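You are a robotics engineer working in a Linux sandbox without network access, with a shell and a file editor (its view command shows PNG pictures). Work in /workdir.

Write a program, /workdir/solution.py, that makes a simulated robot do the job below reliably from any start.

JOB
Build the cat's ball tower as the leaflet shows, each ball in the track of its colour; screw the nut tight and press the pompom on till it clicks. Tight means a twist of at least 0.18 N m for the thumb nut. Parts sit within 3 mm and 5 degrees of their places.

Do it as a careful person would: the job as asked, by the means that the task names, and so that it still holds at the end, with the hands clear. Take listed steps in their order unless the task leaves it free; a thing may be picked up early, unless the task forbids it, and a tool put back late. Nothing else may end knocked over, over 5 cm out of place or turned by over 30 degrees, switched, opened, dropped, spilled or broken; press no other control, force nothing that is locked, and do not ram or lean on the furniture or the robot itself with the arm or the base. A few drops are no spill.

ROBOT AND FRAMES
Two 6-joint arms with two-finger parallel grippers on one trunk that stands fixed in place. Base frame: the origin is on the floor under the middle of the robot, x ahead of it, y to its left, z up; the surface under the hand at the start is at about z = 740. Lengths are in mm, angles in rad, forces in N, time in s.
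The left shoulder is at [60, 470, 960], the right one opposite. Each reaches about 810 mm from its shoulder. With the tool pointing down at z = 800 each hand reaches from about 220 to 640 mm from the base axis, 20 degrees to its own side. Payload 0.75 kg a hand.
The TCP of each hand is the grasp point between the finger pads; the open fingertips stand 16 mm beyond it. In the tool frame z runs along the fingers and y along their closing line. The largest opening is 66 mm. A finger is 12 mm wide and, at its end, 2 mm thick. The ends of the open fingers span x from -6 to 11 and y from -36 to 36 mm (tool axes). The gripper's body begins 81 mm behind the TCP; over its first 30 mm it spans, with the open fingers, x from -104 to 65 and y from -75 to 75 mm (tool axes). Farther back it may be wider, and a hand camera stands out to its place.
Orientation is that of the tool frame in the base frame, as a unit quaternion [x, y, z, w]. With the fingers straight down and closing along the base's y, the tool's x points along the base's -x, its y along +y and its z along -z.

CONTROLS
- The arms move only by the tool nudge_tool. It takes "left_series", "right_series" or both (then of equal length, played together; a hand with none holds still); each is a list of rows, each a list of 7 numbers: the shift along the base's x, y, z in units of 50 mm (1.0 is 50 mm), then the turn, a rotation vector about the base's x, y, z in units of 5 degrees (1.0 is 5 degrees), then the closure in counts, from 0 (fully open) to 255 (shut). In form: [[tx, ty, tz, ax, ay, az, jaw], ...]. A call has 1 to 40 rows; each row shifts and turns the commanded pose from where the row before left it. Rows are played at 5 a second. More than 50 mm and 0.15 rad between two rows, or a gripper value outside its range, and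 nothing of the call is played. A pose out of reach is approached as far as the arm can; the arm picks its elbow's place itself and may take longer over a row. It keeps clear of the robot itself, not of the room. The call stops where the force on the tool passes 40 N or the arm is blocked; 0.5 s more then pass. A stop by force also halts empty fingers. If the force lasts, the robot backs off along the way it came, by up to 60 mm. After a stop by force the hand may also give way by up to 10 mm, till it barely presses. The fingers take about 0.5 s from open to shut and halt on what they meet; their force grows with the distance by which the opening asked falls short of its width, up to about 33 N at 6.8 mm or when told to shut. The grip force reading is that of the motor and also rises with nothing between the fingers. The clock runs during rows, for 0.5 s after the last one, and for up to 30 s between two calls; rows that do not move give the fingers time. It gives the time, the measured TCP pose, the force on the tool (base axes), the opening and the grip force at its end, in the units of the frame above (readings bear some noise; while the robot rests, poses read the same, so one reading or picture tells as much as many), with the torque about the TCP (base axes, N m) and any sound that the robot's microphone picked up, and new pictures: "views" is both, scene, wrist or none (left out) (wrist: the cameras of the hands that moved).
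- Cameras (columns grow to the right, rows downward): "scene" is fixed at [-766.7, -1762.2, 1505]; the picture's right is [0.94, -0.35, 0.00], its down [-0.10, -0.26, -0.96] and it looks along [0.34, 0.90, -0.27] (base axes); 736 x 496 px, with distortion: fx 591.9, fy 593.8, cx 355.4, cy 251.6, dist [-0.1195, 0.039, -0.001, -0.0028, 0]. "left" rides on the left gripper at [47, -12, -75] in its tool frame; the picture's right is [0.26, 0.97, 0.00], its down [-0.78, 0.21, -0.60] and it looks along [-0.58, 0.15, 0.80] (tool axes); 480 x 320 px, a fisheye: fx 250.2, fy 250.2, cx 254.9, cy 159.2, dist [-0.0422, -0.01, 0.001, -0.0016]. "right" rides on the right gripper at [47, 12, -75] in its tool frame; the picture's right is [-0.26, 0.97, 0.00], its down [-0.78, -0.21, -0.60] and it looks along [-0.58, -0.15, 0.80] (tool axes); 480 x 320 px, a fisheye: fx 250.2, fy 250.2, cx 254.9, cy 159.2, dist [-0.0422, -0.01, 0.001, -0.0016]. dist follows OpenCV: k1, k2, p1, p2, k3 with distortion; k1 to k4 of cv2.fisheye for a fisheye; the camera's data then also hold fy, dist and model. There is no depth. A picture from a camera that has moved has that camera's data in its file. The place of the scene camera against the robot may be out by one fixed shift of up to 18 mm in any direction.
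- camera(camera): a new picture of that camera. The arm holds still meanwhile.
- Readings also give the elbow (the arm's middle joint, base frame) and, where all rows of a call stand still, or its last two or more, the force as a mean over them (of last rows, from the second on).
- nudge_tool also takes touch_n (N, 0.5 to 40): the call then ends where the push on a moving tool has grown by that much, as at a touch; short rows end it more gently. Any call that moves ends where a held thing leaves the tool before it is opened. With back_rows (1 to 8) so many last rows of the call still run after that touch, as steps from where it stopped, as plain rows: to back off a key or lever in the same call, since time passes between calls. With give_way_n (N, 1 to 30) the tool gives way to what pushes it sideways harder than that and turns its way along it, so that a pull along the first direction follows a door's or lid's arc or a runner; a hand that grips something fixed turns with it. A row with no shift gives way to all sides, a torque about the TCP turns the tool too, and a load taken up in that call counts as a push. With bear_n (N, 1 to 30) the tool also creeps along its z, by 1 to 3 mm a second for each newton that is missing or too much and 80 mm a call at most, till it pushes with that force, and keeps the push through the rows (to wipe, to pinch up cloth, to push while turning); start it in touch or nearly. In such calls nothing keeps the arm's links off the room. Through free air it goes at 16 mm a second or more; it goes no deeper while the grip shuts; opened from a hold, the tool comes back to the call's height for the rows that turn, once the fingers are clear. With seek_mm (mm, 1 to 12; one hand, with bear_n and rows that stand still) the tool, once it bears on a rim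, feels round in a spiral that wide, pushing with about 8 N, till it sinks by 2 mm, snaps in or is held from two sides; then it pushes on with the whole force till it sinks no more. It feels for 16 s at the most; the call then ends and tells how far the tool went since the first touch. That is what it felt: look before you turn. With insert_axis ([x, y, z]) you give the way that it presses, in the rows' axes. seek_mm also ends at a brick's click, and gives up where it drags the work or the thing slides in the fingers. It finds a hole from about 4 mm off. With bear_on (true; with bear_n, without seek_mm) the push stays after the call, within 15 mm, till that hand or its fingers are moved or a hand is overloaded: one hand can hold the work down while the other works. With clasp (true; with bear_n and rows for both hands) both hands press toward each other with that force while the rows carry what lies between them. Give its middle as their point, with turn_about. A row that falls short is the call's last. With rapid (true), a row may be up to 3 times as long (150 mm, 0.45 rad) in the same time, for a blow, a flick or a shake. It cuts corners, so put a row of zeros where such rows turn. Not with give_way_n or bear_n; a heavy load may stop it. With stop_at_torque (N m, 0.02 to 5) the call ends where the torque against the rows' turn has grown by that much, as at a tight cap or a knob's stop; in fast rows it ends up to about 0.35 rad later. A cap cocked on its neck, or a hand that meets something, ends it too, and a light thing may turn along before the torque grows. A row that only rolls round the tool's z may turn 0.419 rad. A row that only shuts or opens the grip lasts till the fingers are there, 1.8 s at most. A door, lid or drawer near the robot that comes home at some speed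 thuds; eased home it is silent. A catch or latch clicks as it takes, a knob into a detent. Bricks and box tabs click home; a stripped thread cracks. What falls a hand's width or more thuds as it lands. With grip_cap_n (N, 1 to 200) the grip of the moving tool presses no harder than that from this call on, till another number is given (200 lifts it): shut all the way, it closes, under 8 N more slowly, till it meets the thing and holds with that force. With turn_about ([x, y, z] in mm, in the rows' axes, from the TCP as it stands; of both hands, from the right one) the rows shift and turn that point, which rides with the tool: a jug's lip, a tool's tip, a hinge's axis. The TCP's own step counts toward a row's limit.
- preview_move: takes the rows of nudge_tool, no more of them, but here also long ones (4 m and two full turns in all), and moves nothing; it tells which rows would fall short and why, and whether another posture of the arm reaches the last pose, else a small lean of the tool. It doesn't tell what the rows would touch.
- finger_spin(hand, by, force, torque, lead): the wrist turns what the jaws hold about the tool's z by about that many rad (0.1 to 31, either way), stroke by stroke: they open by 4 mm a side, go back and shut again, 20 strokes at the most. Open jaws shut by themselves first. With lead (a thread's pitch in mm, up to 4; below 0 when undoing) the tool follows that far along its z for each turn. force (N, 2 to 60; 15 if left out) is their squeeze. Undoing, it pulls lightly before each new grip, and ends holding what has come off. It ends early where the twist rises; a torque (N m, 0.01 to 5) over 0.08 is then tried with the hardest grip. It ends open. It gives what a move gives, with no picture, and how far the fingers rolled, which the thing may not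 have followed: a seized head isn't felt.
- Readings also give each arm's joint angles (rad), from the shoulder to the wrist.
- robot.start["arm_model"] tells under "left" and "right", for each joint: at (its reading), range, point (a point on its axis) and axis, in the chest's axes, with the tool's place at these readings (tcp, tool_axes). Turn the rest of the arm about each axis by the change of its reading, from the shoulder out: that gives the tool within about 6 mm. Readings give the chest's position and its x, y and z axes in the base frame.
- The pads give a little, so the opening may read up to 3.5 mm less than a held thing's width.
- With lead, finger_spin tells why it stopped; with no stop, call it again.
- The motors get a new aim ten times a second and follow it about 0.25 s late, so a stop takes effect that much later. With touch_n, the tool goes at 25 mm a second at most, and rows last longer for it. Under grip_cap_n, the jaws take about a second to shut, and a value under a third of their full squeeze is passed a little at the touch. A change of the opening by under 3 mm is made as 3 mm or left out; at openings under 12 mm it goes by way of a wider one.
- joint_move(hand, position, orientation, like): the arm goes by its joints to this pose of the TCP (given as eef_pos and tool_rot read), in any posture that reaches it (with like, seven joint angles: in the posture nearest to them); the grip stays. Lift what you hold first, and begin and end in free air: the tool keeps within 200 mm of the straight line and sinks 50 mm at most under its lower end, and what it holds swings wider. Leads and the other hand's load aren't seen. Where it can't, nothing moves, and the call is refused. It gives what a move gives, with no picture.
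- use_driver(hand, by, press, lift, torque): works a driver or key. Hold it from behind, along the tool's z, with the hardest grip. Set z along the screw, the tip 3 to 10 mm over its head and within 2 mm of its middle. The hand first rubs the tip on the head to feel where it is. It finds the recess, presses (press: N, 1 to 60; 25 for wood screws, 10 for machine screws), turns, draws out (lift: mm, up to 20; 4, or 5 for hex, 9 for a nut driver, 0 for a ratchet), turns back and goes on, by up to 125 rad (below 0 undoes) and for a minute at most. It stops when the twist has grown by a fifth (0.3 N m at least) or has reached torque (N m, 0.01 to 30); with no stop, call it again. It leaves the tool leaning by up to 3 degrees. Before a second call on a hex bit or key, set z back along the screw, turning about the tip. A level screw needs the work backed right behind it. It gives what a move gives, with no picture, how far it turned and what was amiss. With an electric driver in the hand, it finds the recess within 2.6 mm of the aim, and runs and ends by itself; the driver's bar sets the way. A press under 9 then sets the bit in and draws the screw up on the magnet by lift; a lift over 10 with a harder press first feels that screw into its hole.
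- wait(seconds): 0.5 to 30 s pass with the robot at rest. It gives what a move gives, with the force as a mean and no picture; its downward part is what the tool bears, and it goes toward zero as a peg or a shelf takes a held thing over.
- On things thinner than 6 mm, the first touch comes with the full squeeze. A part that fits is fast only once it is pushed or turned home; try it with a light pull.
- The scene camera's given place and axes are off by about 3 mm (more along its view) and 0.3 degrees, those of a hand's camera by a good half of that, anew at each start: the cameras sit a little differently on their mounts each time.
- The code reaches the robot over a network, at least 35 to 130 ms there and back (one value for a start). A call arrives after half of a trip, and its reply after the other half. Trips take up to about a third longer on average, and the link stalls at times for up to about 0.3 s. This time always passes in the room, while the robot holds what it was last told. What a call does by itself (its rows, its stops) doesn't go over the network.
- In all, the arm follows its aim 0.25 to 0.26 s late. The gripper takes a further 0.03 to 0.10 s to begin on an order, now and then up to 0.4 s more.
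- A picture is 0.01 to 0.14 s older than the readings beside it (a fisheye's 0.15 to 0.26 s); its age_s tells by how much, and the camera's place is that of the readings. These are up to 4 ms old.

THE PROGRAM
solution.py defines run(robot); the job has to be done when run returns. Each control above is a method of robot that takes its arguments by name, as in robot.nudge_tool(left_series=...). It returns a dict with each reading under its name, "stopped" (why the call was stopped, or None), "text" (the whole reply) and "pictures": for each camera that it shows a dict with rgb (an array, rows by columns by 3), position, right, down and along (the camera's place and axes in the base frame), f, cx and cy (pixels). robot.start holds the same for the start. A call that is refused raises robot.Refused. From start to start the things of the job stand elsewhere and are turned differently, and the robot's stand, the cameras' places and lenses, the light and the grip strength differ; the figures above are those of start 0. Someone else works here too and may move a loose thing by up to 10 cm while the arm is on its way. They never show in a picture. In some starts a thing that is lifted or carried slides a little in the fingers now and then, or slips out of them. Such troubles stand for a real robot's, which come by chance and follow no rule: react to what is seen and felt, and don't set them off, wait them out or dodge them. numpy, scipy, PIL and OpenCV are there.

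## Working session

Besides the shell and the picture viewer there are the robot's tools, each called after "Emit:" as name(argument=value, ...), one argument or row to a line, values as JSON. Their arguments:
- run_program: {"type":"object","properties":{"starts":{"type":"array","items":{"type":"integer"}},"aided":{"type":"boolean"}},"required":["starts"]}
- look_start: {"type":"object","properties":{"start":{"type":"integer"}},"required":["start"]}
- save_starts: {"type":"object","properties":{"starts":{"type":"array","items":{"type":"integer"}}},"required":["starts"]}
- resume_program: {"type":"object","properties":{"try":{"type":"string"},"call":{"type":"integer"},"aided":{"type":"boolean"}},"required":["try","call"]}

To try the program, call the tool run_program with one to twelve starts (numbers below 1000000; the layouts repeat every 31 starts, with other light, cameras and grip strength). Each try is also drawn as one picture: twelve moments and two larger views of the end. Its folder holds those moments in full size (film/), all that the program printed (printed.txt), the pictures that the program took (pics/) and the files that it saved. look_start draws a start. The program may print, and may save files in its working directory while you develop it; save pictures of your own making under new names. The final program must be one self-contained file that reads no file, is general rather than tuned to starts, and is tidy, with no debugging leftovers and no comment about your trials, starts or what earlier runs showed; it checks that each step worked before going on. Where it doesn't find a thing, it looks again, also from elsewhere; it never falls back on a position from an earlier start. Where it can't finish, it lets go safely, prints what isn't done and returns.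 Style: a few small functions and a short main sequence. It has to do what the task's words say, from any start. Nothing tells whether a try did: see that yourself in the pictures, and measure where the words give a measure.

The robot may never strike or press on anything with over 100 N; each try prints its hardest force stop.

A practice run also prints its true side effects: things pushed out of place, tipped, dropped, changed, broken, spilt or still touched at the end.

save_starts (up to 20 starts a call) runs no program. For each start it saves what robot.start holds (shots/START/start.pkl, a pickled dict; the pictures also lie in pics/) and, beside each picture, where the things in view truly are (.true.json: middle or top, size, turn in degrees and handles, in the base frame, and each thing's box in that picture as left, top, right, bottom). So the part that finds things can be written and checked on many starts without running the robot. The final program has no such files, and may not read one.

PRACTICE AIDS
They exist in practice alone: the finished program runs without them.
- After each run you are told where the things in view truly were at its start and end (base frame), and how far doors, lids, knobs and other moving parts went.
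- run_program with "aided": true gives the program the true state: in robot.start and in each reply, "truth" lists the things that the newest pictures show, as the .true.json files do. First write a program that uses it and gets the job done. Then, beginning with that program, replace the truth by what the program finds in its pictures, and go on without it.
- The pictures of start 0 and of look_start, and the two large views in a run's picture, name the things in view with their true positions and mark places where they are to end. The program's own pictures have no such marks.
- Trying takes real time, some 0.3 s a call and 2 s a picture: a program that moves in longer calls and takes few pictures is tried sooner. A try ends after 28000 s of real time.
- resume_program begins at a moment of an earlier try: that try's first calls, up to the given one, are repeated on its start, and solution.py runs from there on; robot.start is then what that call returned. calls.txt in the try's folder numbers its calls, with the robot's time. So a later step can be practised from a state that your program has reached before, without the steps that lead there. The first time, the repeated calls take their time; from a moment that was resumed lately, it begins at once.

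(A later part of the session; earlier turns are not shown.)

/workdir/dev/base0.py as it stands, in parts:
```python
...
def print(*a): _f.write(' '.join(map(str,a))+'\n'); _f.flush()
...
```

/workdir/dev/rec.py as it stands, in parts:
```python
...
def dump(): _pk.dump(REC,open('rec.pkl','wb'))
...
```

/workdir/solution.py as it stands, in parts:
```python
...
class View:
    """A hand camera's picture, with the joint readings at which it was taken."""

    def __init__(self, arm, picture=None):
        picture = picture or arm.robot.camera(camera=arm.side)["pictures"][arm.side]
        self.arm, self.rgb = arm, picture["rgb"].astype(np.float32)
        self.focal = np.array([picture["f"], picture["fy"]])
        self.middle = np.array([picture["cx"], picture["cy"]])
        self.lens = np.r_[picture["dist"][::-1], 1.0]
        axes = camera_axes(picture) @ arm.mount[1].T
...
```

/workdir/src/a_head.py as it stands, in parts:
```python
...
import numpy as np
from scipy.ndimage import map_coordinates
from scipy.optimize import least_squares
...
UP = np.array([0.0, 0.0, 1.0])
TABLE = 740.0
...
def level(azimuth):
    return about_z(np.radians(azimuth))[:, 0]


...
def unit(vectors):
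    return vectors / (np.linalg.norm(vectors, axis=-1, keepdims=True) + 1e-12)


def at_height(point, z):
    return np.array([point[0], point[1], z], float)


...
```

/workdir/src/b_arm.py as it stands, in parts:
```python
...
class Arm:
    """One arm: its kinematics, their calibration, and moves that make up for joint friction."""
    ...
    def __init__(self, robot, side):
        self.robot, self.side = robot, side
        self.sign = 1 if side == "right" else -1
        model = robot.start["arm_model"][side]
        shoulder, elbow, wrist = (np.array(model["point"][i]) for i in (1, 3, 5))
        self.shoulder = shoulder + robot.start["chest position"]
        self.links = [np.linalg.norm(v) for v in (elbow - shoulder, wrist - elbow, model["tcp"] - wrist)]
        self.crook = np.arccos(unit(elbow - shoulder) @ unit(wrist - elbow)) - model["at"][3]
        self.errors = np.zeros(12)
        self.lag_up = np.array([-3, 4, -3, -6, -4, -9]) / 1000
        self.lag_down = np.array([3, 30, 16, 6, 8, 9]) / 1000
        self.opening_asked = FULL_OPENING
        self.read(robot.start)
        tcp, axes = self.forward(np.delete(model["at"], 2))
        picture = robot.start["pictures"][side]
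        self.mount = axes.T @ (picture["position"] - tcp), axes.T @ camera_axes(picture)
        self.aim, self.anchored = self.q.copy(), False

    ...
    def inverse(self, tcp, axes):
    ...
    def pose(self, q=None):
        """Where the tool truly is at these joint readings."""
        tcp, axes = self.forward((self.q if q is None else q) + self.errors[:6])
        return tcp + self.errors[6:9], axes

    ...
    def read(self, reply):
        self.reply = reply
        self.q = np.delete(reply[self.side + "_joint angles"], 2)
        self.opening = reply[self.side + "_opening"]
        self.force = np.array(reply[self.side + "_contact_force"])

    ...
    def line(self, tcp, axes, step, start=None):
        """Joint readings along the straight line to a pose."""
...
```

```bash
cd /workdir && cat dev/rec.py tmp/exp.py dev/mont.py && cat runs/008_start1/out.txt && ls runs runs/008_start1 runs/008_start1/pics
```

```text
# ---- development recorder (not part of the final program)
import pickle as _pk, sys as _sys
np.set_printoptions(suppress=True,linewidth=200,precision=2)
_out=open('out.txt','w'); REC=[]
def log(*a): _out.write(' '.join(map(str,a))+'\n'); _out.flush()
class Rec:
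    def __init__(s,robot): s._r=robot; s.start=robot.start; s.Refused=robot.Refused; s.n=0; s.truth=robot.start.get('truth'); REC.append(('start',{},robot.start))
    def __getattr__(s,name):
        def call(**kw):
            r=getattr(s._r,name)(**kw); s.n+=1; REC.append((name,kw,r))
            if r.get('truth'): s.truth=r['truth']
            extra=[l for l in r['text'].split('\n') if not l.startswith(('time_s','left_','right_','chest','head','left joints','right joints','taken','truth'))]
            if r['stopped'] or extra: log('   #%d'%s.n,name,r.get('time_s'),r['stopped'],extra)
            return r
        return call
def dump(): _pk.dump(REC,open('rec.pkl','wb'))
def true_at(robot,name,near=None):
    c=[t for t in robot.truth if t['name']==name]
    if not c: return None
    t=min(c,key=lambda t:0 if near is None else apart(t['centre'],near)); return t
def run(robot):
    robot=Rec(robot)
    try:
        L,R=Arm(robot,'left'),Arm(robot,'right')
        B=np.array(true_at(robot,'tower base')['centre'])
        for a in (L,R):
            a.anchor(); a.home=np.array([330,-330*a.sign,1030.])
            q=a.joints(a.home,lean(a.outward(a.home)+180,0)); a.follow(a.sweep(q))
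        for a,spots in ((L,[(-130,300,60,35),(10,280,35,45),(-20,150,20,45),(-130,120,45,35),(-150,-30,20,45),(-50,30,15,47)]),
                        (R,[(-130,-380,60,35),(20,-390,35,45),(170,-330,20,45),(20,-190,50,45),(-140,-180,70,30),(-130,0,25,40),(-30,-30,25,45)])):
            for sg in (1,-1):
              for dx,dy,d,t in spots if sg==1 else spots[::-2]:
                p=at_height(B+[dx,dy,0],1005); 
                for k in range(20):
                    q=a.joints(p,lean(a.outward(p)+sg*d,t))
                    if a.allows(q): break
                    p=p-10*level(a.outward(p))
                else: log('skip',q); continue
                a.follow(a.sweep(q)); e0=a.pose()[0]-p; n=robot.n; a.settle(q,0.7); log(a.side,dx,dy,k,e0,a.pose()[0]-p,robot.n-n,(a.lag_up*1000).round(),(a.lag_down*1000).round())
                View(a)
              q=a.joints(a.home,lean(a.outward(a.home)+180,0)); a.follow(a.sweep(q))
    finally: dump()
import sys,cv2,numpy as np,glob,os
# mont.py out scale cols files...
out,sc,cols=sys.argv[1],float(sys.argv[2]),int(sys.argv[3]); ims=[]
for f in sys.argv[4:]:
    a=cv2.imread(f)
    if 'scene' not in f and 'film' not in f and not os.environ.get('RAW'): a=a[::-1,::-1]
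    a=cv2.resize(np.ascontiguousarray(a),(int(480*sc),int(320*sc)),interpolation=cv2.INTER_CUBIC if a.shape[1]<480*sc else cv2.INTER_AREA)
    cv2.putText(a,os.path.basename(f)[:-4],(3,14),0,0.5,(0,255,255),1); ims.append(a)
while len(ims)%cols: ims.append(ims[0]*0)
cv2.imwrite(out,np.vstack([np.hstack(ims[i:i+cols]) for i in range(0,len(ims),cols)]))
left -130 300 0 [1.03 0.59 1.19] [-0.33 -0.37  0.1 ] 1 [-5.  1.  3. -6. -4. -9.] [-0. 18. 16.  7.  1.  2.]
left 10 280 0 [-0.07  1.37  0.75] [ 0.39  0.38 -0.66] 6 [-1.  5.  6. -0. -1. -1.] [ 3. 26. 14. -0.  4. -1.]
left -20 150 0 [ 0.18  0.64 -0.86] [-0.38 -0.56  0.02] 2 [-1.  6.  5. -1. -1. -3.] [ 3. 27. 14.  5. -1.  1.]
left -130 120 0 [-0.78  1.08 -1.48] [ 0.09 -0.23  0.34] 6 [ 0.  5.  4. -1.  3. -1.] [ 3. 29. 15.  1.  4.  8.]
left -150 -30 0 [ 0.68  1.73 -0.82] [ 0.16 -1.49  2.24] 6 [-4.  3.  4. -3. -4. -5.] [ 2. 31. 15.  7.  3.  6.]
left -50 30 0 [ 3.    2.25 -1.49] [-0.62  0.29 -0.09] 5 [-5.  7.  4.  1. -4. -4.] [-0. 34. 13.  3.  2. -2.]
left -50 30 0 [-2.37 -0.07 -0.92] [-1.02 -0.52  1.14] 6 [-4.  3. 16. -1. -8. -3.] [ 0. 20. 20.  1.  1. -2.]
left -130 120 0 [ 1.7  -1.45 -2.83] [-0.18 -0.43 -0.24] 5 [-2.  2.  8. -4. -7. -2.] [-1. 31. 21.  1. -2.  1.]
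left 10 280 0 [-0.07 -2.13  5.06] [ 0.22 -0.43  0.37] 1 [ -2.   3.  -0. -10.  -7.  -2.] [ 5. 25. 21.  1. -2.  6.]
right -130 -380 0 [-1.29  0.57  2.07] [ 0.04  0.18 -0.1 ] 1 [-3. -1.  2. -8. -4. -4.] [ 3. 16. 16.  6.  1.  2.]
right 20 -390 0 [-0.33  0.19 -1.04] [0.24 0.05 0.52] 3 [ -3.   3.   5. -10.  -1.  -2.] [ 2. 22. 13.  2.  5.  5.]
right 170 -330 0 [-0.16 -0.77 -3.32] [0.02 0.26 0.88] 6 [ -3.   6.   3.   2.  -6. -11.] [ 2. 33. 15.  3.  6. -6.]
right 20 -190 0 [-1.03  1.68  2.25] [0.95 0.21 1.88] 6 [-0.  9. -4. -7. -0. -5.] [ 3. 30. 11.  2.  1.  4.]
right -140 -180 0 [ 0.93 -0.38  0.65] [0.16 0.52 0.35] 5 [-2.  8. -1. -3. -1. -5.] [ 2. 30. 12. -3.  1.  5.]
right -130 0 0 [-2.81  0.07 -0.57] [-0.04  0.15  0.05] 3 [-0.  8. -4. -8. -1. -8.] [ 2. 31. 12. -0.  4.  4.]
right -30 -30 0 [ 0.53 -2.12 -1.37] [ 0.9  -0.26  1.69] 6 [-3.  7. -4. -7.  1. -6.] [-1. 30. 12.  3.  2.  3.]
right -30 -30 0 [-0.52 -0.59 -1.05] [-0.27  0.25 -0.46] 5 [-2.  7.  4. -7. -5. -5.] [ 0. 22. 19.  3.  4.  5.]
right -140 -180 0 [0.29 2.15 0.4 ] [-0.13  1.23  1.67] 6 [-3.  5.  0. -6.  0. -7.] [ 3. 25. 12.  2.  0.  9.]
right 170 -330 0 [-1.63 -2.44 -4.17] [ 0.11 -0.18 -0.49] 4 [-6.  6.  1.  1. -3. -9.] [-1. 29. 17.  8. -3.  3.]
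right -130 -380 0 [ 1.94 -0.11  3.87] [-0.04 -0.23 -0.9 ] 6 [-1.  7. -1. -2. -6. -7.] [ 4. 20. 13.  2.  1.  3.]
runs:
002_start1
004_start7
005_start7
006_start15
006_start30
006_start7
007_start15
007_start7
008_start1
008_start11
008_start13
008_start14
008_start3
008_start8

runs/008_start1:
calls.txt
film
film.png
out.txt
pics
printed.txt
rec.pkl
solution.py

runs/008_start1/pics:
000_left.json
000_left.png
000_right.json
000_right.png
000_scene.json
000_scene.png
009_left.json
009_left.png
019_left.json
019_left.png
023_left.json
023_left.png
033_left.json
033_left.png
043_left.json
043_left.png
051_left.json
051_left.png
063_left.json
063_left.png
072_left.json
072_left.png
075_left.json
075_left.png
081_right.json
081_right.png
087_right.json
087_right.png
096_right.json
096_right.png
106_right.json
106_right.png
114_right.json
114_right.png
120_right.json
120_right.png
129_right.json
129_right.png
138_right.json
138_right.png
147_right.json
147_right.png
154_right.json
154_right.png
163_right.json
163_right.png
```

```bash
cd /workdir && RAW=1 python dev/mont.py tmp/m.png 0.8 5 $(ls runs/008_start1/pics/*_{left,right}.png | grep -v 000_ | sort)
```

```text
(no output)
```

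View /workdir/tmp/m.png

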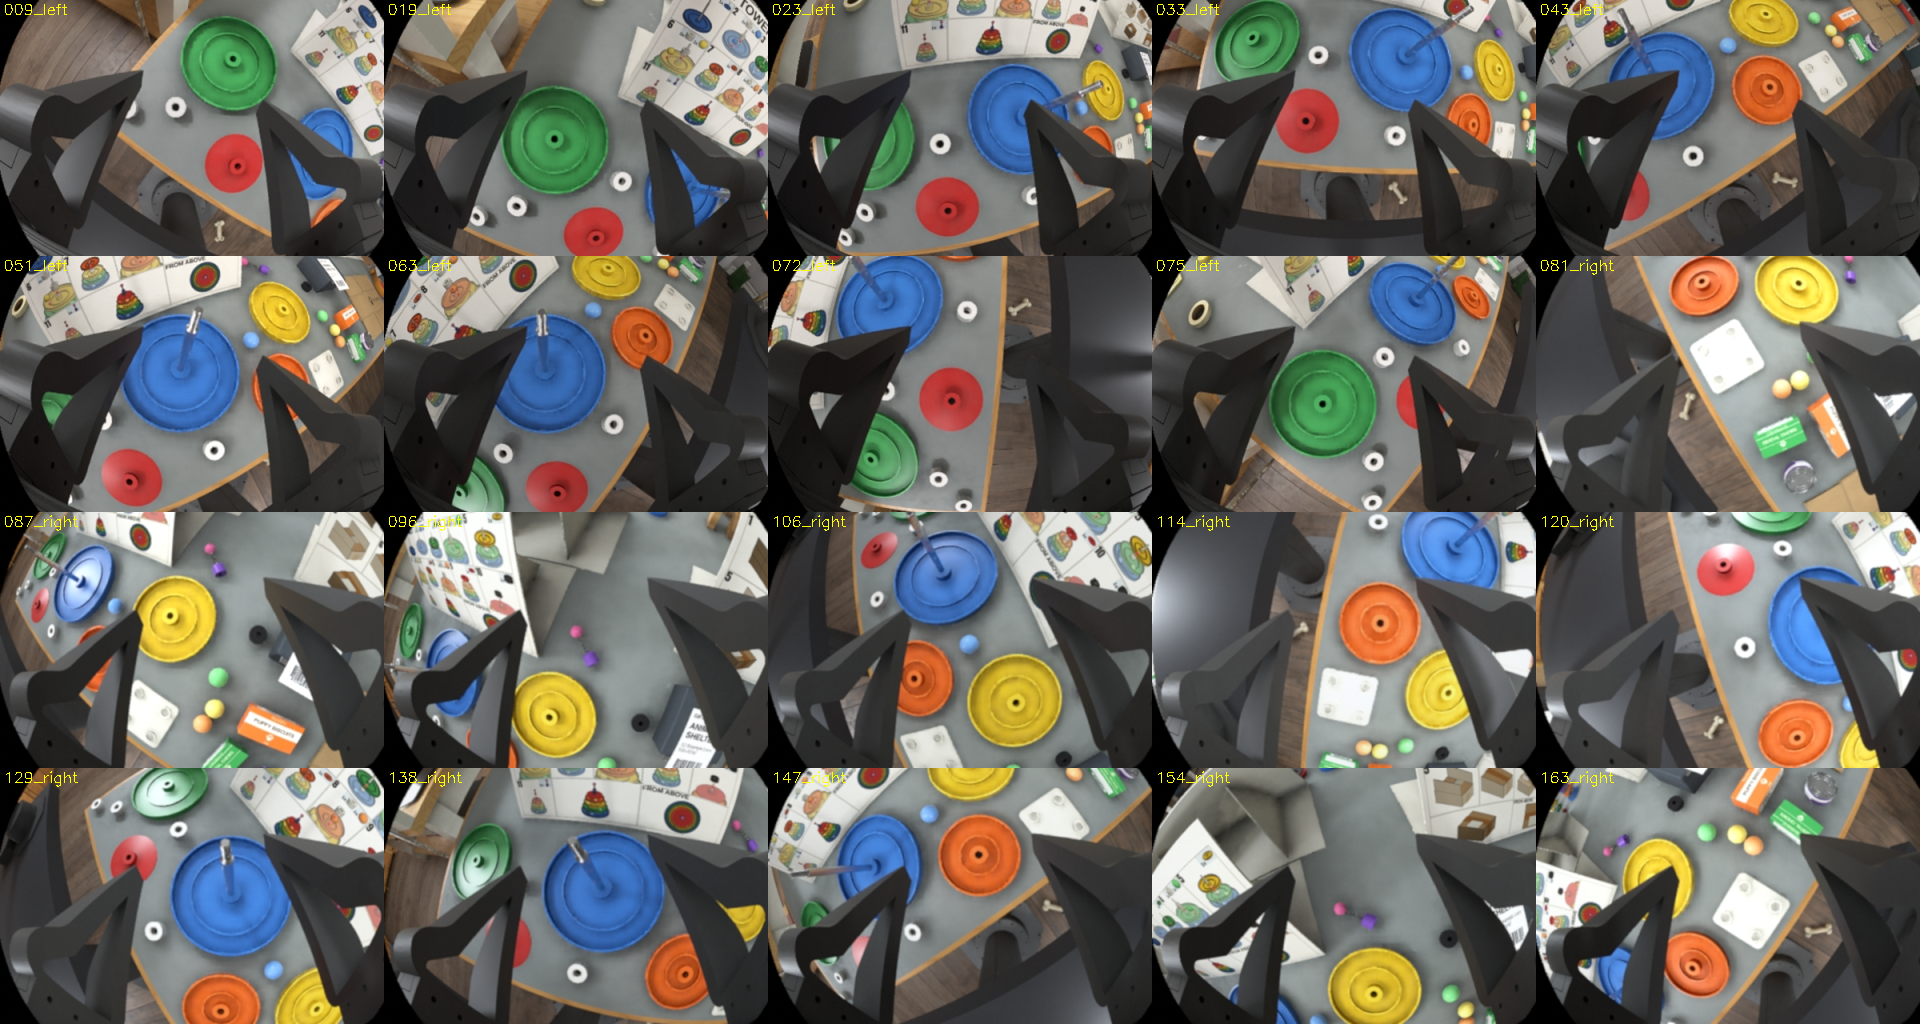

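```bash
cd /workdir && python - <<'E'
import cv2,numpy as np
P='runs/008_start%d/pics/'
import glob
rows=[]
for s in (1,8,13):
    fs=sorted(glob.glob(P%s+'*_right.png'))[1:]
    fl=sorted(glob.glob(P%s+'*_left.png'))[1:]
    a=cv2.imread(fs[1])[20:270,120:400]; b=cv2.imread(fl[1])[60:310,90:370]; c=cv2.imread(fl[5])[30:280,120:400]
    rows.append(np.hstack([cv2.resize(x,None,fx=2.2,fy=2.2,interpolation=cv2.INTER_CUBIC) for x in (a,b,c)]))
cv2.imwrite('tmp/m.png',np.vstack(rows))
E
cat tmp/ba.py | head -60; python - <<'E'
import pickle
r=pickle.load(open('/workdir/runs/008_start1/rec.pkl','rb'))
for t in r[0][2]['truth']: print(t)
E
```

```text
import sys,json; sys.path.insert(0,'dev')
from cam0 import *
from scipy.optimize import least_squares
src=open('dev/base0.py').read(); exec(src[:src.index('LOG=')])
def frames(q,s):
    B=rz(s*q[0]); F=B@ry(q[1]+q[2]); G=F@rz(s*q[3]); R=G@ry(q[4])@rz(s*q[5])
    S=np.array([60,-470*s,960.]); E=S+L1*(B@ry(q[1]+OFF))[:,2]; W=E+L2*F[:,2]
    return [S,S,E,W,W,W],[Z*s,B[:,1],B[:,1],F[:,2]*s,G[:,1],R[:,2]*s],W+L3*R[:,2],R
def grav(q,s):
    o,ax,p,R=frames(q,s); S,E,W=o[0],o[2],o[3]
    ms=[(0.8,(S+E)/2+0.2*(E-S),1),(0.32,E+(W-E)*0.35,2),(0.41,E+(W-E)*.85,3),(0.115,W+45*R[:,2],4),(0.75,W+100*R[:,2]-20*R[:,0],5)]
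    return np.array([sum(np.cross(c-o[j],-Z*9.81*m)@ax[j]/1000 for m,c,k in ms if k>=j) for j in range(6)])
for run in ('runs/007_start7','runs/007_start15'):
  D=pickle.load(open(run+'/cal.pkl','rb'))
  for side,s in (('left',-1),('right',1)):
    d=[]
    for sd,r,p,x,(P,E,n) in D:
        if sd!=side: continue
        q=np.delete(r[side+'_joint angles'],2); pp=np.array(r[side+'_eef_pos']); Rr=Rot.from_quat(r[side+'_tool_rot']).as_matrix()
        p0,R0=fk(q,s); d.append((q,grav(q,s),R0.T@(p['position']-p0),R0.T@camR(p),p,P[::2],E[::2],n[::2],x))
    base=np.mean(np.concatenate([np.minimum(np.abs(((projc(p,(P-p['position']-x[:3])@(Rot.from_rotvec(x[3:]/57.3).as_matrix()@camR(p)))-E)*n).sum(1)),1.5) for q,g,t,Rc,p,P,E,n,x in d]))
    print(run,side,'free',round(base,3))
    for name,m in (('q',[1,0,0,0,0,0]),('q+tool',[1,1,1,0,0,0]),('q+toolrot',[1,0,1,0,0,0]),('q+grav',[1,0,0,1,0,0]),('q+basepos',[1,0,0,0,1,0]),('q+tool+grav',[1,1,1,1,0,0]),('all',[1,1,1,1,1,1])):
        mask=np.repeat(m,[6,3,3,6,3,3]).astype(bool); sig=np.repeat([3,10,3,1,10,1],[6,3,3,6,3,3])
        def res(y):
            x=np.zeros(24); x[mask]=y; o=[]
            for q,g,t,Rc,p,P,E,n,_ in d:
                p1,R1=fk(q+(x[:6]+x[12:18]*g)/57.3,s); Rb=Rot.from_rotvec(x[21:]/57.3).as_matrix(); S=np.array([60,-470*s,960.])
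                C=Rb@(p1+R1@(t+x[6:9])-S)+S+x[18:21]; Rw=Rb@R1@Rot.from_rotvec(x[9:12]/57.3).as_matrix()@Rc
                o.append(((projc(p,(P-C)@Rw)-E)*n).sum(1))
            return np.r_[np.concatenate(o),y/sig[mask]]
        r=least_squares(res,np.zeros(mask.sum()),loss='soft_l1',f_scale=1); r=least_squares(res,r.x,loss='cauchy',f_scale=0.7)
        print('  ',name.ljust(12),round(np.minimum(np.abs(r.fun),1.5).mean(),3),r.x.round(1))
{'name': 'tower base', 'centre': [488.0, -32.0, 850.0], 'size': [212.0, 212.0, 221.0], 'yaw': -90.0, 'tilt': 0, 'foot_top_z': [740.0, 961.0]}
{'name': 'blue ball', 'centre': [487.0, -185.0, 756.0], 'size': [32.0, 32.0, 32.0], 'yaw': 74.0, 'tilt': 0, 'foot_top_z': [740.0, 772.0]}
{'name': 'tower spacer', 'centre': [367.0, 288.0, 751.0], 'size': [34.0, 34.0, 22.0], 'yaw': 171.0, 'tilt': 0, 'foot_top_z': [740.0, 762.0]}
{'name': 'green track', 'centre': [500.0, 262.0, 750.0], 'size': [188.0, 188.0, 20.0], 'yaw': -90.0, 'tilt': 0, 'foot_top_z': [740.0, 760.0]}
{'name': 'green ball', 'centre': [476.0, -437.0, 756.0], 'size': [32.0, 32.0, 32.0], 'yaw': 14.0, 'tilt': 0, 'foot_top_z': [740.0, 772.0]}
{'name': 'tower spacer', 'centre': [337.0, -23.0, 751.0], 'size': [34.0, 34.0, 22.0], 'yaw': 167.0, 'tilt': 0, 'foot_top_z': [740.0, 762.0]}
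{'name': 'yellow track', 'centre': [525.0, -307.0, 750.0], 'size': [164.0, 164.0, 20.0], 'yaw': -90.0, 'tilt': 0, 'foot_top_z': [740.0, 760.0]}
{'name': 'yellow ball', 'centre': [427.0, -460.0, 756.0], 'size': [32.0, 32.0, 32.0], 'yaw': 145.0, 'tilt': 121, 'foot_top_z': [729.0, 783.0]}
{'name': 'tower spacer', 'centre': [315.0, 356.0, 751.0], 'size': [34.0, 34.0, 22.0], 'yaw': -124.0, 'tilt': 0, 'foot_top_z': [740.0, 762.0]}
{'name': 'orange track', 'centre': [372.0, -208.0, 750.0], 'size': [140.0, 140.0, 20.0], 'yaw': -90.0, 'tilt': 0, 'foot_top_z': [740.0, 760.0]}
{'name': 'orange ball', 'centre': [393.0, -456.0, 756.0], 'size': [32.0, 32.0, 32.0], 'yaw': -139.0, 'tilt': 12, 'foot_top_z': [737.0, 775.0]}
{'name': 'tower spacer', 'centre': [467.0, 127.0, 751.0], 'size': [34.0, 34.0, 22.0], 'yaw': -47.0, 'tilt': 0, 'foot_top_z': [740.0, 762.0]}
{'name': 'tower roof', 'centre': [350.0, 137.0, 749.0], 'size': [116.0, 116.0, 18.0], 'yaw': -91.0, 'tilt': 0, 'foot_top_z': [740.0, 758.0]}
{'name': 'thumb nut', 'centre': [574.0, -459.0, 747.0], 'size': [32.0, 32.0, 14.0], 'yaw': -82.0, 'tilt': 0, 'foot_top_z': [740.0, 754.0]}
{'name': 'pompom teaser', 'centre': [668.0, -316.0, 752.0], 'size': [24.0, 24.0, 77.0], 'yaw': 49.0, 'tilt': 91, 'foot_top_z': [739.0, 764.0]}
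{'name': 'ball stand', 'centre': [338.0, -357.0, 744.0], 'size': [104.0, 104.0, 8.0], 'yaw': -90.0, 'tilt': 0, 'foot_top_z': [740.0, 748.0]}
```

View /workdir/tmp/m.png

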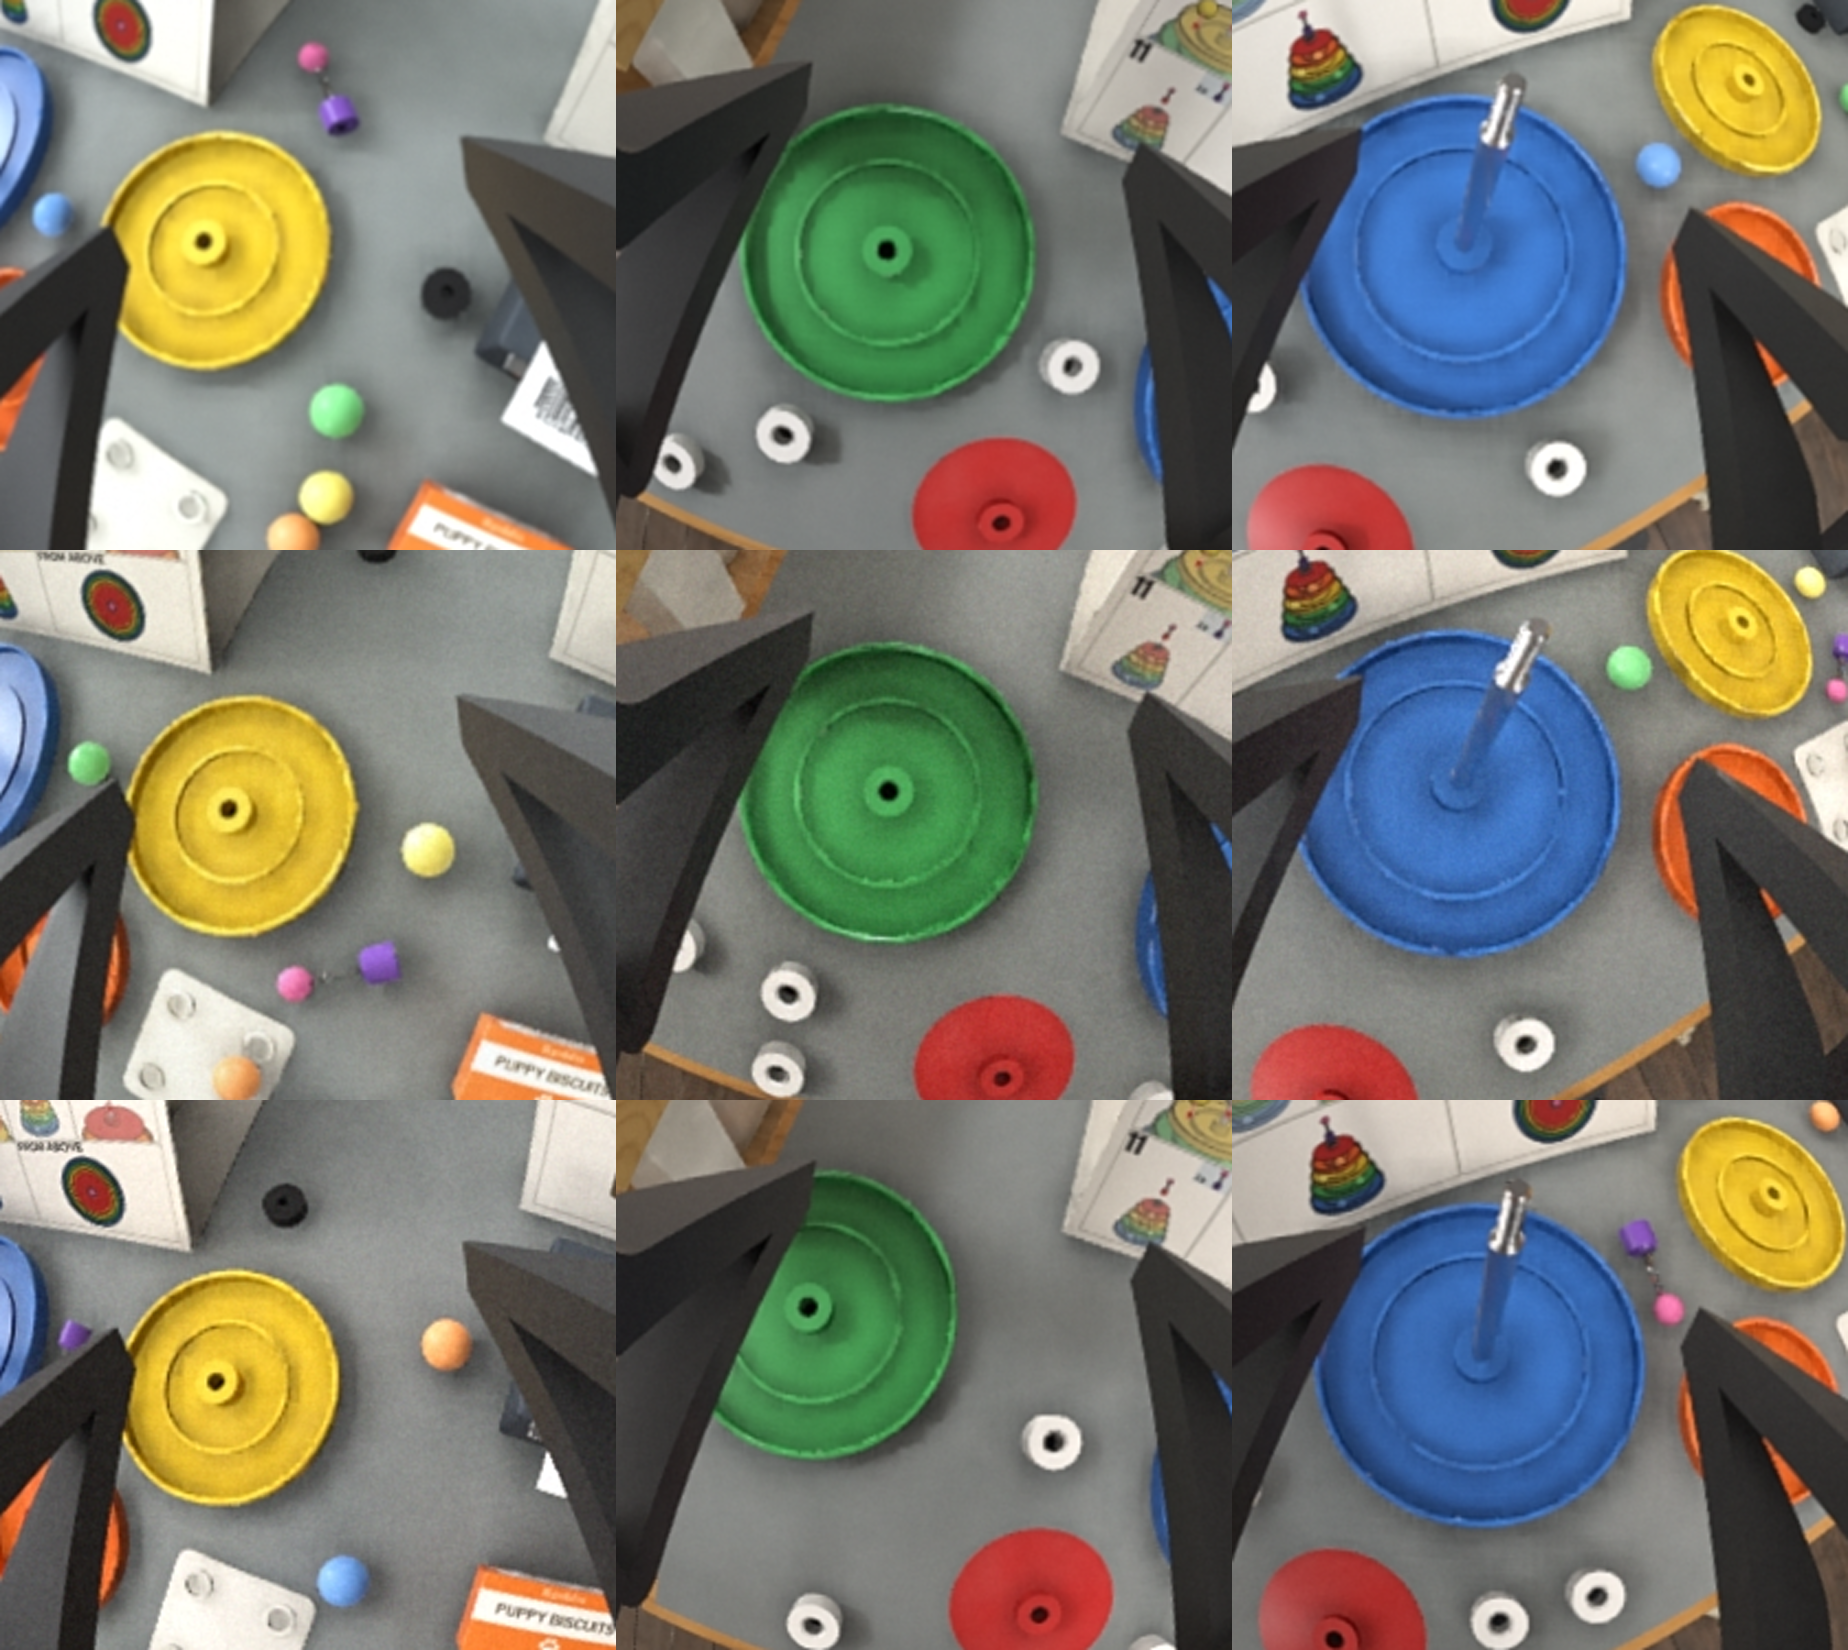

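```bash
cd /workdir && cat > src/c_view.py <<'E'


# ---------------------------------------------------------------- parts

# `circles` are the (radius, height) pairs that make a part's outline; `face` is the one it is searched by.
Kind = namedtuple("Kind", "name paint circles face height")


def track(name, hue, radius):
    return Kind(name, (hue, 0.3), np.array([(radius, 16.0), (radius, 1.0)]), (radius, 12.0), 20.0)


def ball(name, hue, radius=16.0):
    latitudes = np.radians(np.arange(-70, 71, 5))
    circles = radius * np.column_stack([np.cos(latitudes), 1 + np.sin(latitudes)])
    return Kind(name, (hue, 0.14), circles, (radius, radius), 2 * radius)


BASE = track("base", 217, 106.0)
TRACKS = [track("green track", 130, 94.0), track("yellow track", 50, 82.0), track("orange track", 20, 70.0)]
BALLS = [ball("blue ball", 207), ball("green ball", 131), ball("yellow ball", 56), ball("orange ball", 31)]
ROOF = Kind("roof", (0, 0.3), np.array([(58.0, 2.0), (58.0, 0.5)]), (58.0, 3.0), 18.0)
SPACER = Kind("spacer", "white", np.array([(17.0, 22.0)]), (17.0, 22.0), 22.0)
NUT = Kind("nut", "black", np.column_stack([np.full(8, 15.7), np.linspace(0, 14, 8)]), (16.0, 10.0), 14.0)
POMPOM = ball("pompom", 335, 10.0)
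CAP = ball("cap", 275, 12.0)
DISCS = [BASE, *TRACKS, ROOF]


# ---------------------------------------------------------------- pictures

FINGER = np.array([(-5, 0, 16), (7, 0, 16), (7, 3, 16), (26, 3, -38), (26, 22, -38), (30, 24, -50),
                   (22, 4, -66), (-26, 3, -47), (-22, 4, -66), (22, 26, -66)], float)
AROUND = np.array([level(azimuth) for azimuth in range(0, 360, 5)])


def ramp(values, low, high):
    return np.clip((values - low) / (high - low), 0, 1)


def camera_axes(picture):
    axes = np.column_stack([picture["right"], picture["down"], picture["along"]])
    return Rotation.from_matrix(axes).as_matrix()


def square(middle, reach, cell):
    """A level grid of points."""
    steps = cell * np.arange(-int(reach / cell), int(reach / cell) + 1)
    return middle + np.stack(np.meshgrid(steps, steps, [0], indexing="ij"), -1)[:, :, 0]


class View:
    """A hand camera's picture, with the joint readings at which it was taken."""

    def __init__(self, arm, picture=None):
        picture = picture or arm.robot.camera(camera=arm.side)["pictures"][arm.side]
        self.arm = arm
        self.focal = np.array([picture["f"], picture["fy"]])
        self.middle = np.array([picture["cx"], picture["cy"]])
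        self.lens = np.r_[picture["dist"][::-1], 1.0]
        axes = camera_axes(picture) @ arm.mount[1].T
        self.q = arm.inverse(picture["position"] - axes @ arm.mount[0], axes)
        rgb = cv2.GaussianBlur(picture["rgb"].astype(np.float32), (0, 0), 0.6)
        self.clear = self.free_of_fingers(rgb.shape[:2], arm.opening)
        self.grey = self.table_colour(rgb)
        self.rgb = rgb / self.grey
        self.hue, self.saturation, self.value = cv2.split(cv2.cvtColor(self.rgb, cv2.COLOR_RGB2HSV))

    def camera(self):
        tcp, axes = self.arm.pose(self.q)
        return tcp + axes @ (self.arm.mount[0] + self.arm.errors[9:12]), axes @ self.arm.mount[1]

    def through_lens(self, points):
        radius = np.hypot(points[..., :1], points[..., 1:2]) + 1e-9
        angle = np.minimum(np.arctan2(radius, points[..., 2:]), 1.6)
        return self.middle + self.focal * points[..., :2] / radius * angle * np.polyval(self.lens, angle ** 2)

    def pixels(self, points):
        position, axes = self.camera()
        return self.through_lens((points - position) @ axes)

    def free_of_fingers(self, shape, opening):
        clear = np.zeros(shape, np.uint8)
        cv2.circle(clear, tuple(self.middle.astype(int).tolist()), int(0.98 * self.focal[0]), 1, -1)
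        for side in (1, -1):
            corners = (FINGER + [0, opening / 2, 0]) * [1, side, 1]
            points = np.linspace(corners, np.roll(corners, 1, 0), 4).reshape(-1, 3)
            outline = self.through_lens((points - self.arm.mount[0]) @ self.arm.mount[1])
            cv2.fillConvexPoly(clear, cv2.convexHull(outline.astype(np.int32)), 0)
        return cv2.erode(clear, np.ones((9, 9), np.uint8))

    def table_colour(self, rgb):
        """The commonest grey under the hand, which sets white balance and brightness."""
        points = square(at_height(self.camera()[0], TABLE), 400, 8)
        colours, seen = self.sample(rgb, points)
        colours = colours[seen & (points[..., 0] > 280)]
        grey = colours[(np.ptp(colours, axis=1) < 0.25 * colours.max(1)) & (colours.max(1) > 60)]
        return np.median(grey, 0) if len(grey) > 20 else np.full(3, 130, np.float32)

    def sample(self, image, points, slant=58):
        """The image at a grid of points, and which of them are in sight from above."""
        columns, rows = np.moveaxis(self.pixels(points).astype(np.float32), -1, 0)
        steep = unit(self.camera()[0] - points)[..., 2] > np.cos(np.radians(slant))
        seen = cv2.remap(self.clear, columns, rows, cv2.INTER_NEAREST) > 0
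        return cv2.remap(image, columns, rows, cv2.INTER_LINEAR), seen & steep

    def likeness(self, paint):
        """From 0 to 1, how much each pixel looks like this paint."""
        if paint == "white":
            return ramp(self.value, 1.05, min(1.35, 245 / self.grey.max() + 0.06)) * ramp(self.saturation, 0.2, 0.12)
        if paint == "black":
            return ramp(self.value, 0.6, 0.42)
        hue, least = paint
        off = np.abs((self.hue - hue + 180) % 360 - 180)
        return ramp(self.saturation, 0.6 * least, 1.4 * least) * ramp(off, *((13, 8) if hue < 90 else (24, 14)))

    def strength(self, paint):
        """An image that falls evenly across the edge of a part of this paint."""
        if paint in ("white", "black"):
            return self.rgb.mean(2) * (1 if paint == "white" else -1)
        tint = np.cos(np.radians(paint[0] - np.array([0, 120, 240]))).astype(np.float32)
        return self.rgb @ tint / (self.rgb.mean(2) + 0.5)

    def outline(self, kind, place, reach):
        """Rays through a part's edge, sought within `reach` of where it would be, and their circles."""
        position, axes = self.camera()
        radii, heights = kind.circles.T
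        extent = ((AROUND @ (place - position))[:, None] + radii) / (position[2] - place[2] - heights)
        circles = kind.circles[extent.argmax(1)]
        pixel = np.linalg.norm(place - position) / self.focal[0]
        steps = np.arange(-reach - 2 * pixel, reach + 2 * pixel, pixel / 4)
        rims = place + circles[:, :1] * AROUND + circles[:, 1:] * UP
        values, seen = self.sample(self.strength(kind.paint), rims[:, None] + steps[:, None] * AROUND[:, None], 70)
        fall = -4 * gaussian_filter1d(values, 2.5, axis=1, order=1, mode="nearest") * minimum_filter1d(seen, 17, axis=1)
        peak, rows = fall.argmax(1), np.arange(len(AROUND))
        sharp = (fall[rows, peak] > 0.03) & (peak > 3) & (peak < len(steps) - 4)
        sharp &= minimum_filter1d(seen, 21, axis=1)[rows, peak]
        edges = rims + steps[peak, None] * AROUND
        return ((edges - position) @ axes)[sharp], circles[sharp]

    def gaps(self, outline, place):
        """By about how many pixels an outline misses a part standing at this place."""
        position, axes = self.camera()
        rays, circles = outline[0] @ axes.T, outline[1]
        hits = rays * ((place[2] + circles[:, 1] - position[2]) / rays[:, 2])[:, None]
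        misses = np.hypot(*(position + hits - place)[:, :2].T) - circles[:, 0]
        return misses * self.focal[0] / np.linalg.norm(hits, axis=1)


def ring_mean(values, seen, inner, outer):
    """The mean over a ring round each cell, and the share of the ring that is seen."""
    radius = np.linalg.norm(square(np.zeros(3), outer, 1), axis=2)
    ring = ((radius >= inner) & (radius <= outer)).astype(np.float32)
    total, count = (cv2.filter2D(image.astype(np.float32), -1, ring / ring.sum(), borderType=cv2.BORDER_CONSTANT)
                    for image in (values * seen, seen))
    return total / np.maximum(count, 0.05), count


def spot(views, kind, middle, reach):
    """(score, place) of the patches of a part's colour and size round `middle`, the best first."""
    radius, height = kind.face
    cell = radius / (12 if radius > 30 else 8)
    points = square(middle + height * UP, reach + 1.5 * radius, cell)
    values, seen = np.array([view.sample(view.likeness(kind.paint), points) for view in views]).swapaxes(0, 1)
    count = seen.sum(0)
    values, seen, size = (values * seen).sum(0) / np.maximum(count, 1), count > 0, radius / cell
    inside, share = ring_mean(values, seen, 0.5 * size, 0.88 * size)
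    score = (inside - ring_mean(values, seen, 1.15 * size, 1.45 * size)[0]) * (share > 0.45)
    if kind is SPACER:
        score *= 1 - ring_mean(values, seen, 0, 0.2 * size)[0]
    peaks = (score > 0.3) & (score == maximum_filter(score, int(2 * size)))
    peaks &= np.linalg.norm(points - middle - height * UP, axis=2) <= reach
    return sorted(zip(score[peaks], points[peaks] - height * UP), key=lambda peak: -peak[0])


def fit(views, kind, place, reach=4.0, free_height=False):
    """A part's place from its outline, and the share of one whole outline that agrees with it."""
    axes = np.eye(3)[:3 if free_height else 2]
    for width in (reach, reach / 2, 2.0):
        outlines = [(view, view.outline(kind, place, max(width, 2.0))) for view in views]

        def gaps(shift):
            return np.concatenate([view.gaps(outline, place + shift @ axes) for view, outline in outlines])
        if sum(len(outline[0]) for _, outline in outlines) < 12:
            return place, 0.0
        result = least_squares(gaps, np.zeros(len(axes)), loss="cauchy", f_scale=0.35 * max(width, 2.0))
        place = place + result.x @ axes
    return place, np.sum(np.abs(result.fun) < 1.2) / len(AROUND)


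def calibrate(arms, sightings):
    """Fits the arms' errors so that all sightings (view, kind, place) of each part agree."""
    kinds = list({kind.name: kind for _, kind, _ in sightings})
    places = {name: np.median([place for _, kind, place in sightings if kind.name == name], 0) for name in kinds}
    for reach in (None, 5.0, 2.5):
        outlines = [(view, kind.name, view.outline(kind, places[kind.name] if reach else place, reach or 2.5))
                    for view, kind, place in sightings]

        def gaps(x):
            for arm, errors in zip(arms, x[:len(arms) * len(LIKELY_ERRORS)].reshape(len(arms), -1)):
                arm.errors = errors * LIKELY_ERRORS
            for name, xy in zip(kinds, x[len(arms) * len(LIKELY_ERRORS):].reshape(-1, 2)):
                places[name] = at_height(10 * xy, TABLE)
            misses = np.concatenate([view.gaps(outline, places[name]) for view, name, outline in outlines])
            scale = 0.7 if reach else 3.0
            return np.r_[scale * np.sign(misses) * np.sqrt(np.log1p((misses / scale) ** 2)),
                         x[:len(arms) * len(LIKELY_ERRORS)]]
        start = np.concatenate([arm.errors / LIKELY_ERRORS for arm in arms] + [places[name][:2] / 10 for name in kinds])
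        result = least_squares(gaps, start, max_nfev=25)
        misses = gaps(result.x)
    return places, misses


LIKELY_ERRORS = np.array([0.02, 0.02, 0.02, 0.04, 0.04, 0.08, 8, 8, 8, 1.5, 1.5, 1.5])
E
sed -i 's/from scipy.ndimage import map_coordinates/from scipy.ndimage import gaussian_filter1d, maximum_filter, minimum_filter1d/' src/a_head.py
cat > dev/off.py <<'E'
# offline helpers
import glob,pickle,sys,time
exec(''.join(open(f).read() for f in sorted(glob.glob('/workdir/src/*.py'))))
np.set_printoptions(suppress=True,linewidth=200,precision=2)
TN={'base':'tower base','roof':'tower roof','spacer':'tower spacer','nut':'thumb nut'}
class Fake: pass
def load(run):
    rec=pickle.load(open(run+'/rec.pkl','rb')); rb=Fake(); rb.start=rec[0][2]
    arms={s:Arm(rb,s) for s in ('left','right')}
    first=[View(a,rb.start['pictures'][a.side]) for a in arms.values()]; views=[]
    for i,(n,kw,r) in enumerate(rec[1:]):
        if n=='camera':
            s=kw['camera']
            if s in arms: v=View(arms[s],r['pictures'][s]); v.truth=r.get('truth'); v.n=i+1; v.raw=r['pictures'][s]['rgb']; views.append(v)
        elif 'left_joint angles' in r:
            for a in arms.values(): a.read(r)
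    return rec,arms,first,views
def truth_of(rec,name):
    return [at_height(t['centre'],t['foot_top_z'][0]) for t in rec[0][2]['truth'] if t['name']==TN.get(name,name)]
E
cat > tmp/t1.py <<'E'
exec(open('dev/off.py').read())
for s in (1,3,8,11,13,14):
    rec,arms,first,views=load('runs/008_start%d'%s); t0=time.time()
    B=spot(first,BASE,np.array([500,-50,TABLE]),300); print(s,[(round(a,2),b-truth_of(rec,'base')[0]) for a,b in B])
    S=[]
    for v in views:
        for k in DISCS:
            for sc,p in spot([v],k,at_height(v.camera()[0],TABLE),450)[:1]:
                if sc<0.6: continue
                p,sh=fit([v],k,p,14,True)
                if sh>0.3 and abs(p[2]-TABLE)<40: S.append((v,k,p))
                e=p-truth_of(rec,k.name)[0]
                if np.linalg.norm(e)>50: print('  far',v.n,k.name,round(sc,2),round(sh,2),e)
    t1=time.time(); P,m=calibrate(list(arms.values()),S)
    print('  n',len(S),'time',round(t1-t0,1),round(time.time()-t1,1),'rms',np.sqrt(np.mean(m**2)).round(3),np.median(np.abs(m)).round(3))
    for a in arms.values(): print('  ',np.degrees(a.errors[:6]),a.errors[6:])
    print('  ',[ (P[n]-truth_of(rec,n)[0])[:2] for n in P])
    E=np.array([fit([v],k,P[k.name],3,True)[0]-P[k.name] for v,k,p in S]); print('   per sighting',np.median(np.abs(E),0),np.percentile(np.abs(E),90,axis=0))
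    pickle.dump(([a.errors for a in arms.values()],P),open('runs/008_start%d/cal.pkl'%s,'wb'))
E
python tmp/t1.py
```

```text
1 [(np.float32(0.99), array([  3.17, -18.  ,   0.  ]))]
  far 19 orange track 0.61 0.19 [453.11 110.19 -35.27]
  n 53 time 2.3 6.1 rms 0.59 0.441
   [-0.09 -0.25  0.33 -0.49 -0.09  0.21] [ 0.21  1.4   1.68  0.76 -0.27 -1.6 ]
   [-0.03  0.85 -0.37  1.32 -1.68 -3.53] [-0.18 -1.41  0.61 -2.39  1.01  1.01]
   [array([0.31, 4.9 ]), array([1.35, 2.53]), array([2.77, 2.84]), array([4.26, 3.12]), array([3.52, 2.91])]
   per sighting [0.74 0.82 3.87] [2.35 4.61 9.27]
3 [(np.float32(0.97), array([3.17, 6.5 , 0.  ]))]
  n 51 time 2.2 6.0 rms 0.623 0.441
   [ 0.72  0.46  0.2  -2.64 -0.38 -1.16] [-3.38  0.59  4.28 -0.3   2.3   1.34]
   [-0.42  0.36 -0.21  2.12  1.8  -0.71] [ 3.4  -0.59 -0.11  3.04 -0.27 -2.54]
   [array([-3.04,  3.13]), array([-5.45,  2.14]), array([-4.51,  3.09]), array([-3.23,  3.75]), array([-3.39,  3.18])]
   per sighting [0.96 1.18 5.38] [ 2.94  5.51 10.74]
8 [(np.float32(0.98), array([-5.67,  5.5 ,  0.  ]))]
  far 12 base 0.82 0.11 [ 92.16 -56.05 -60.38]
  far 68 orange track 0.92 0.92 [ -7.85 -14.73 -55.46]
  far 112 roof 0.66 0.28 [ 591.   -408.77 -126.42]
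  n 51 time 2.3 5.6 rms 0.614 0.45
   [-0.44  0.01  0.02  2.09  1.18  1.5 ] [ 0.53  1.57  4.09 -0.44 -1.33 -0.51]
   [-0.27  0.27  0.24  1.12  1.01  0.9 ] [-0.51 -1.58 -0.71 -1.04  2.24 -1.8 ]
   [array([-5.05,  1.07]), array([-4.91,  0.92]), array([-4.6 , -0.97]), array([-5.63, -0.65]), array([-5.57,  0.68])]
   per sighting [0.86 0.83 3.74] [2.2  5.29 8.9 ]
11 [(np.float32(0.97), array([20.83, 11.33,  0.  ]))]
  far 66 orange track 0.96 0.92 [-12.92 -13.31 -47.19]
  n 50 time 2.1 4.7 rms 0.549 0.374
   [-0.67  0.04  0.31  3.33 -0.33 -1.89] [ 2.59  0.55  4.04 -2.13  0.08 -1.57]
   [ 0.2   1.86 -0.97 -1.74 -0.3  -3.64] [-2.57 -0.56  3.91  0.76 -0.93  0.06]
   [array([ 0.15, -5.1 ]), array([ 0.53, -3.28]), array([ 0.74, -2.79]), array([-0.75, -2.52]), array([-0.69, -3.94])]
   per sighting [0.4  0.92 2.83] [1.59 5.32 8.51]
13 []
  far 9 orange track 0.61 0.0 [100.58 666.7   73.44]
  far 25 orange track 0.7 0.17 [444.19 127.82 -22.85]
  far 77 base 0.95 0.5 [-40.34   9.52 -41.56]
  far 90 roof 0.97 0.97 [-37.33  -6.84 -45.08]
  far 111 green track 0.61 0.67 [-23.32  14.57 -60.81]
  far 119 green track 0.97 0.5 [ 21.73  33.35 -92.26]
  far 122 roof 0.99 0.5 [-11.02   3.3  -54.03]
  n 48 time 2.1 5.2 rms 0.594 0.433
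   [-0.1   0.71  0.1  -1.34 -0.86 -2.28] [-0.85  0.68  9.2  -0.99 -1.39 -0.11]
   [-0.39  1.45 -0.63  3.15 -2.37  2.65] [ 0.88 -0.68  4.5  -1.12  1.47 -1.3 ]
   [array([0.9 , 7.23]), array([3.22, 5.9 ]), array([5.47, 5.7 ]), array([6.51, 6.44]), array([7.62, 7.28])]
   per sighting [0.65 0.85 3.59] [2.02 4.72 9.15]
14 [(np.float32(0.98), array([  3.17, -17.  ,   0.  ]))]
  far 18 orange track 0.65 0.21 [436.55 151.57  13.92]
  n 51 time 2.2 5.8 rms 0.638 0.472
   [ 0.28 -0.4   0.33 -1.86  0.38 -1.38] [-1.62  3.15  1.26 -1.41 -0.11  1.86]
   [-0.27  0.71 -0.25  1.85 -0.05 -1.25] [ 1.64 -3.15  4.48 -0.69  1.44 -2.64]
   [array([-2.95,  4.8 ]), array([-1.88,  4.  ]), array([0.52, 5.98]), array([-1.13,  0.5 ]), array([0.93, 1.11])]
   per sighting [1.03 1.16 4.66] [2.25 4.22 9.91]
```

```bash
cd /workdir && cat > tmp/t2.py <<'E'
exec(open('dev/off.py').read())
s=int(sys.argv[1])
rec,arms,first,views=load('runs/008_start%d'%s)
er,P=pickle.load(open('runs/008_start%d/cal.pkl'%s,'rb'))
for a,e in zip(arms.values(),er): a.errors=e
ims=[]
for v in views[::4][:6]+first[:1]:
    im=cv2.resize((np.clip(v.rgb*130,0,255)*(0.6+0.4*v.clear[...,None])).astype(np.uint8)[...,::-1],None,fx=2,fy=2,interpolation=cv2.INTER_CUBIC).copy()
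    for k in DISCS:
        o=v.outline(k,P[k.name],5); 
        if not len(o[0]): continue
        g=v.gaps(o,P[k.name]); px=v.through_lens(o[0]); c=v.pixels(P[k.name]+16*UP)
        for p,gg in zip(px,g):
            p2=p+unit(p-c)*gg*10
            cv2.line(im,tuple((p*2+.5).astype(int).tolist()),tuple((p2*2+.5).astype(int).tolist()),(255,0,255),1)
            cv2.circle(im,tuple((p*2+.5).astype(int).tolist()),1,(0,0,0),-1)
    ims.append(im)
cv2.imwrite('tmp/m.png',np.vstack([np.hstack(ims[i:i+2]) for i in (0,2,4)]))
print(rec[0][2]['pictures']['left']['dist'], views[0].lens, views[0].grey, [f.grey for f in first])
E
python tmp/t2.py 13
```

```text
[-0.04 -0.01  0.   -0.  ] [-0.    0.   -0.01 -0.04  1.  ] [156.3  156.65 152.04] [array([207.99, 205.95, 199.71], dtype=float32), array([182.15, 182.77, 179.53], dtype=float32)]
```

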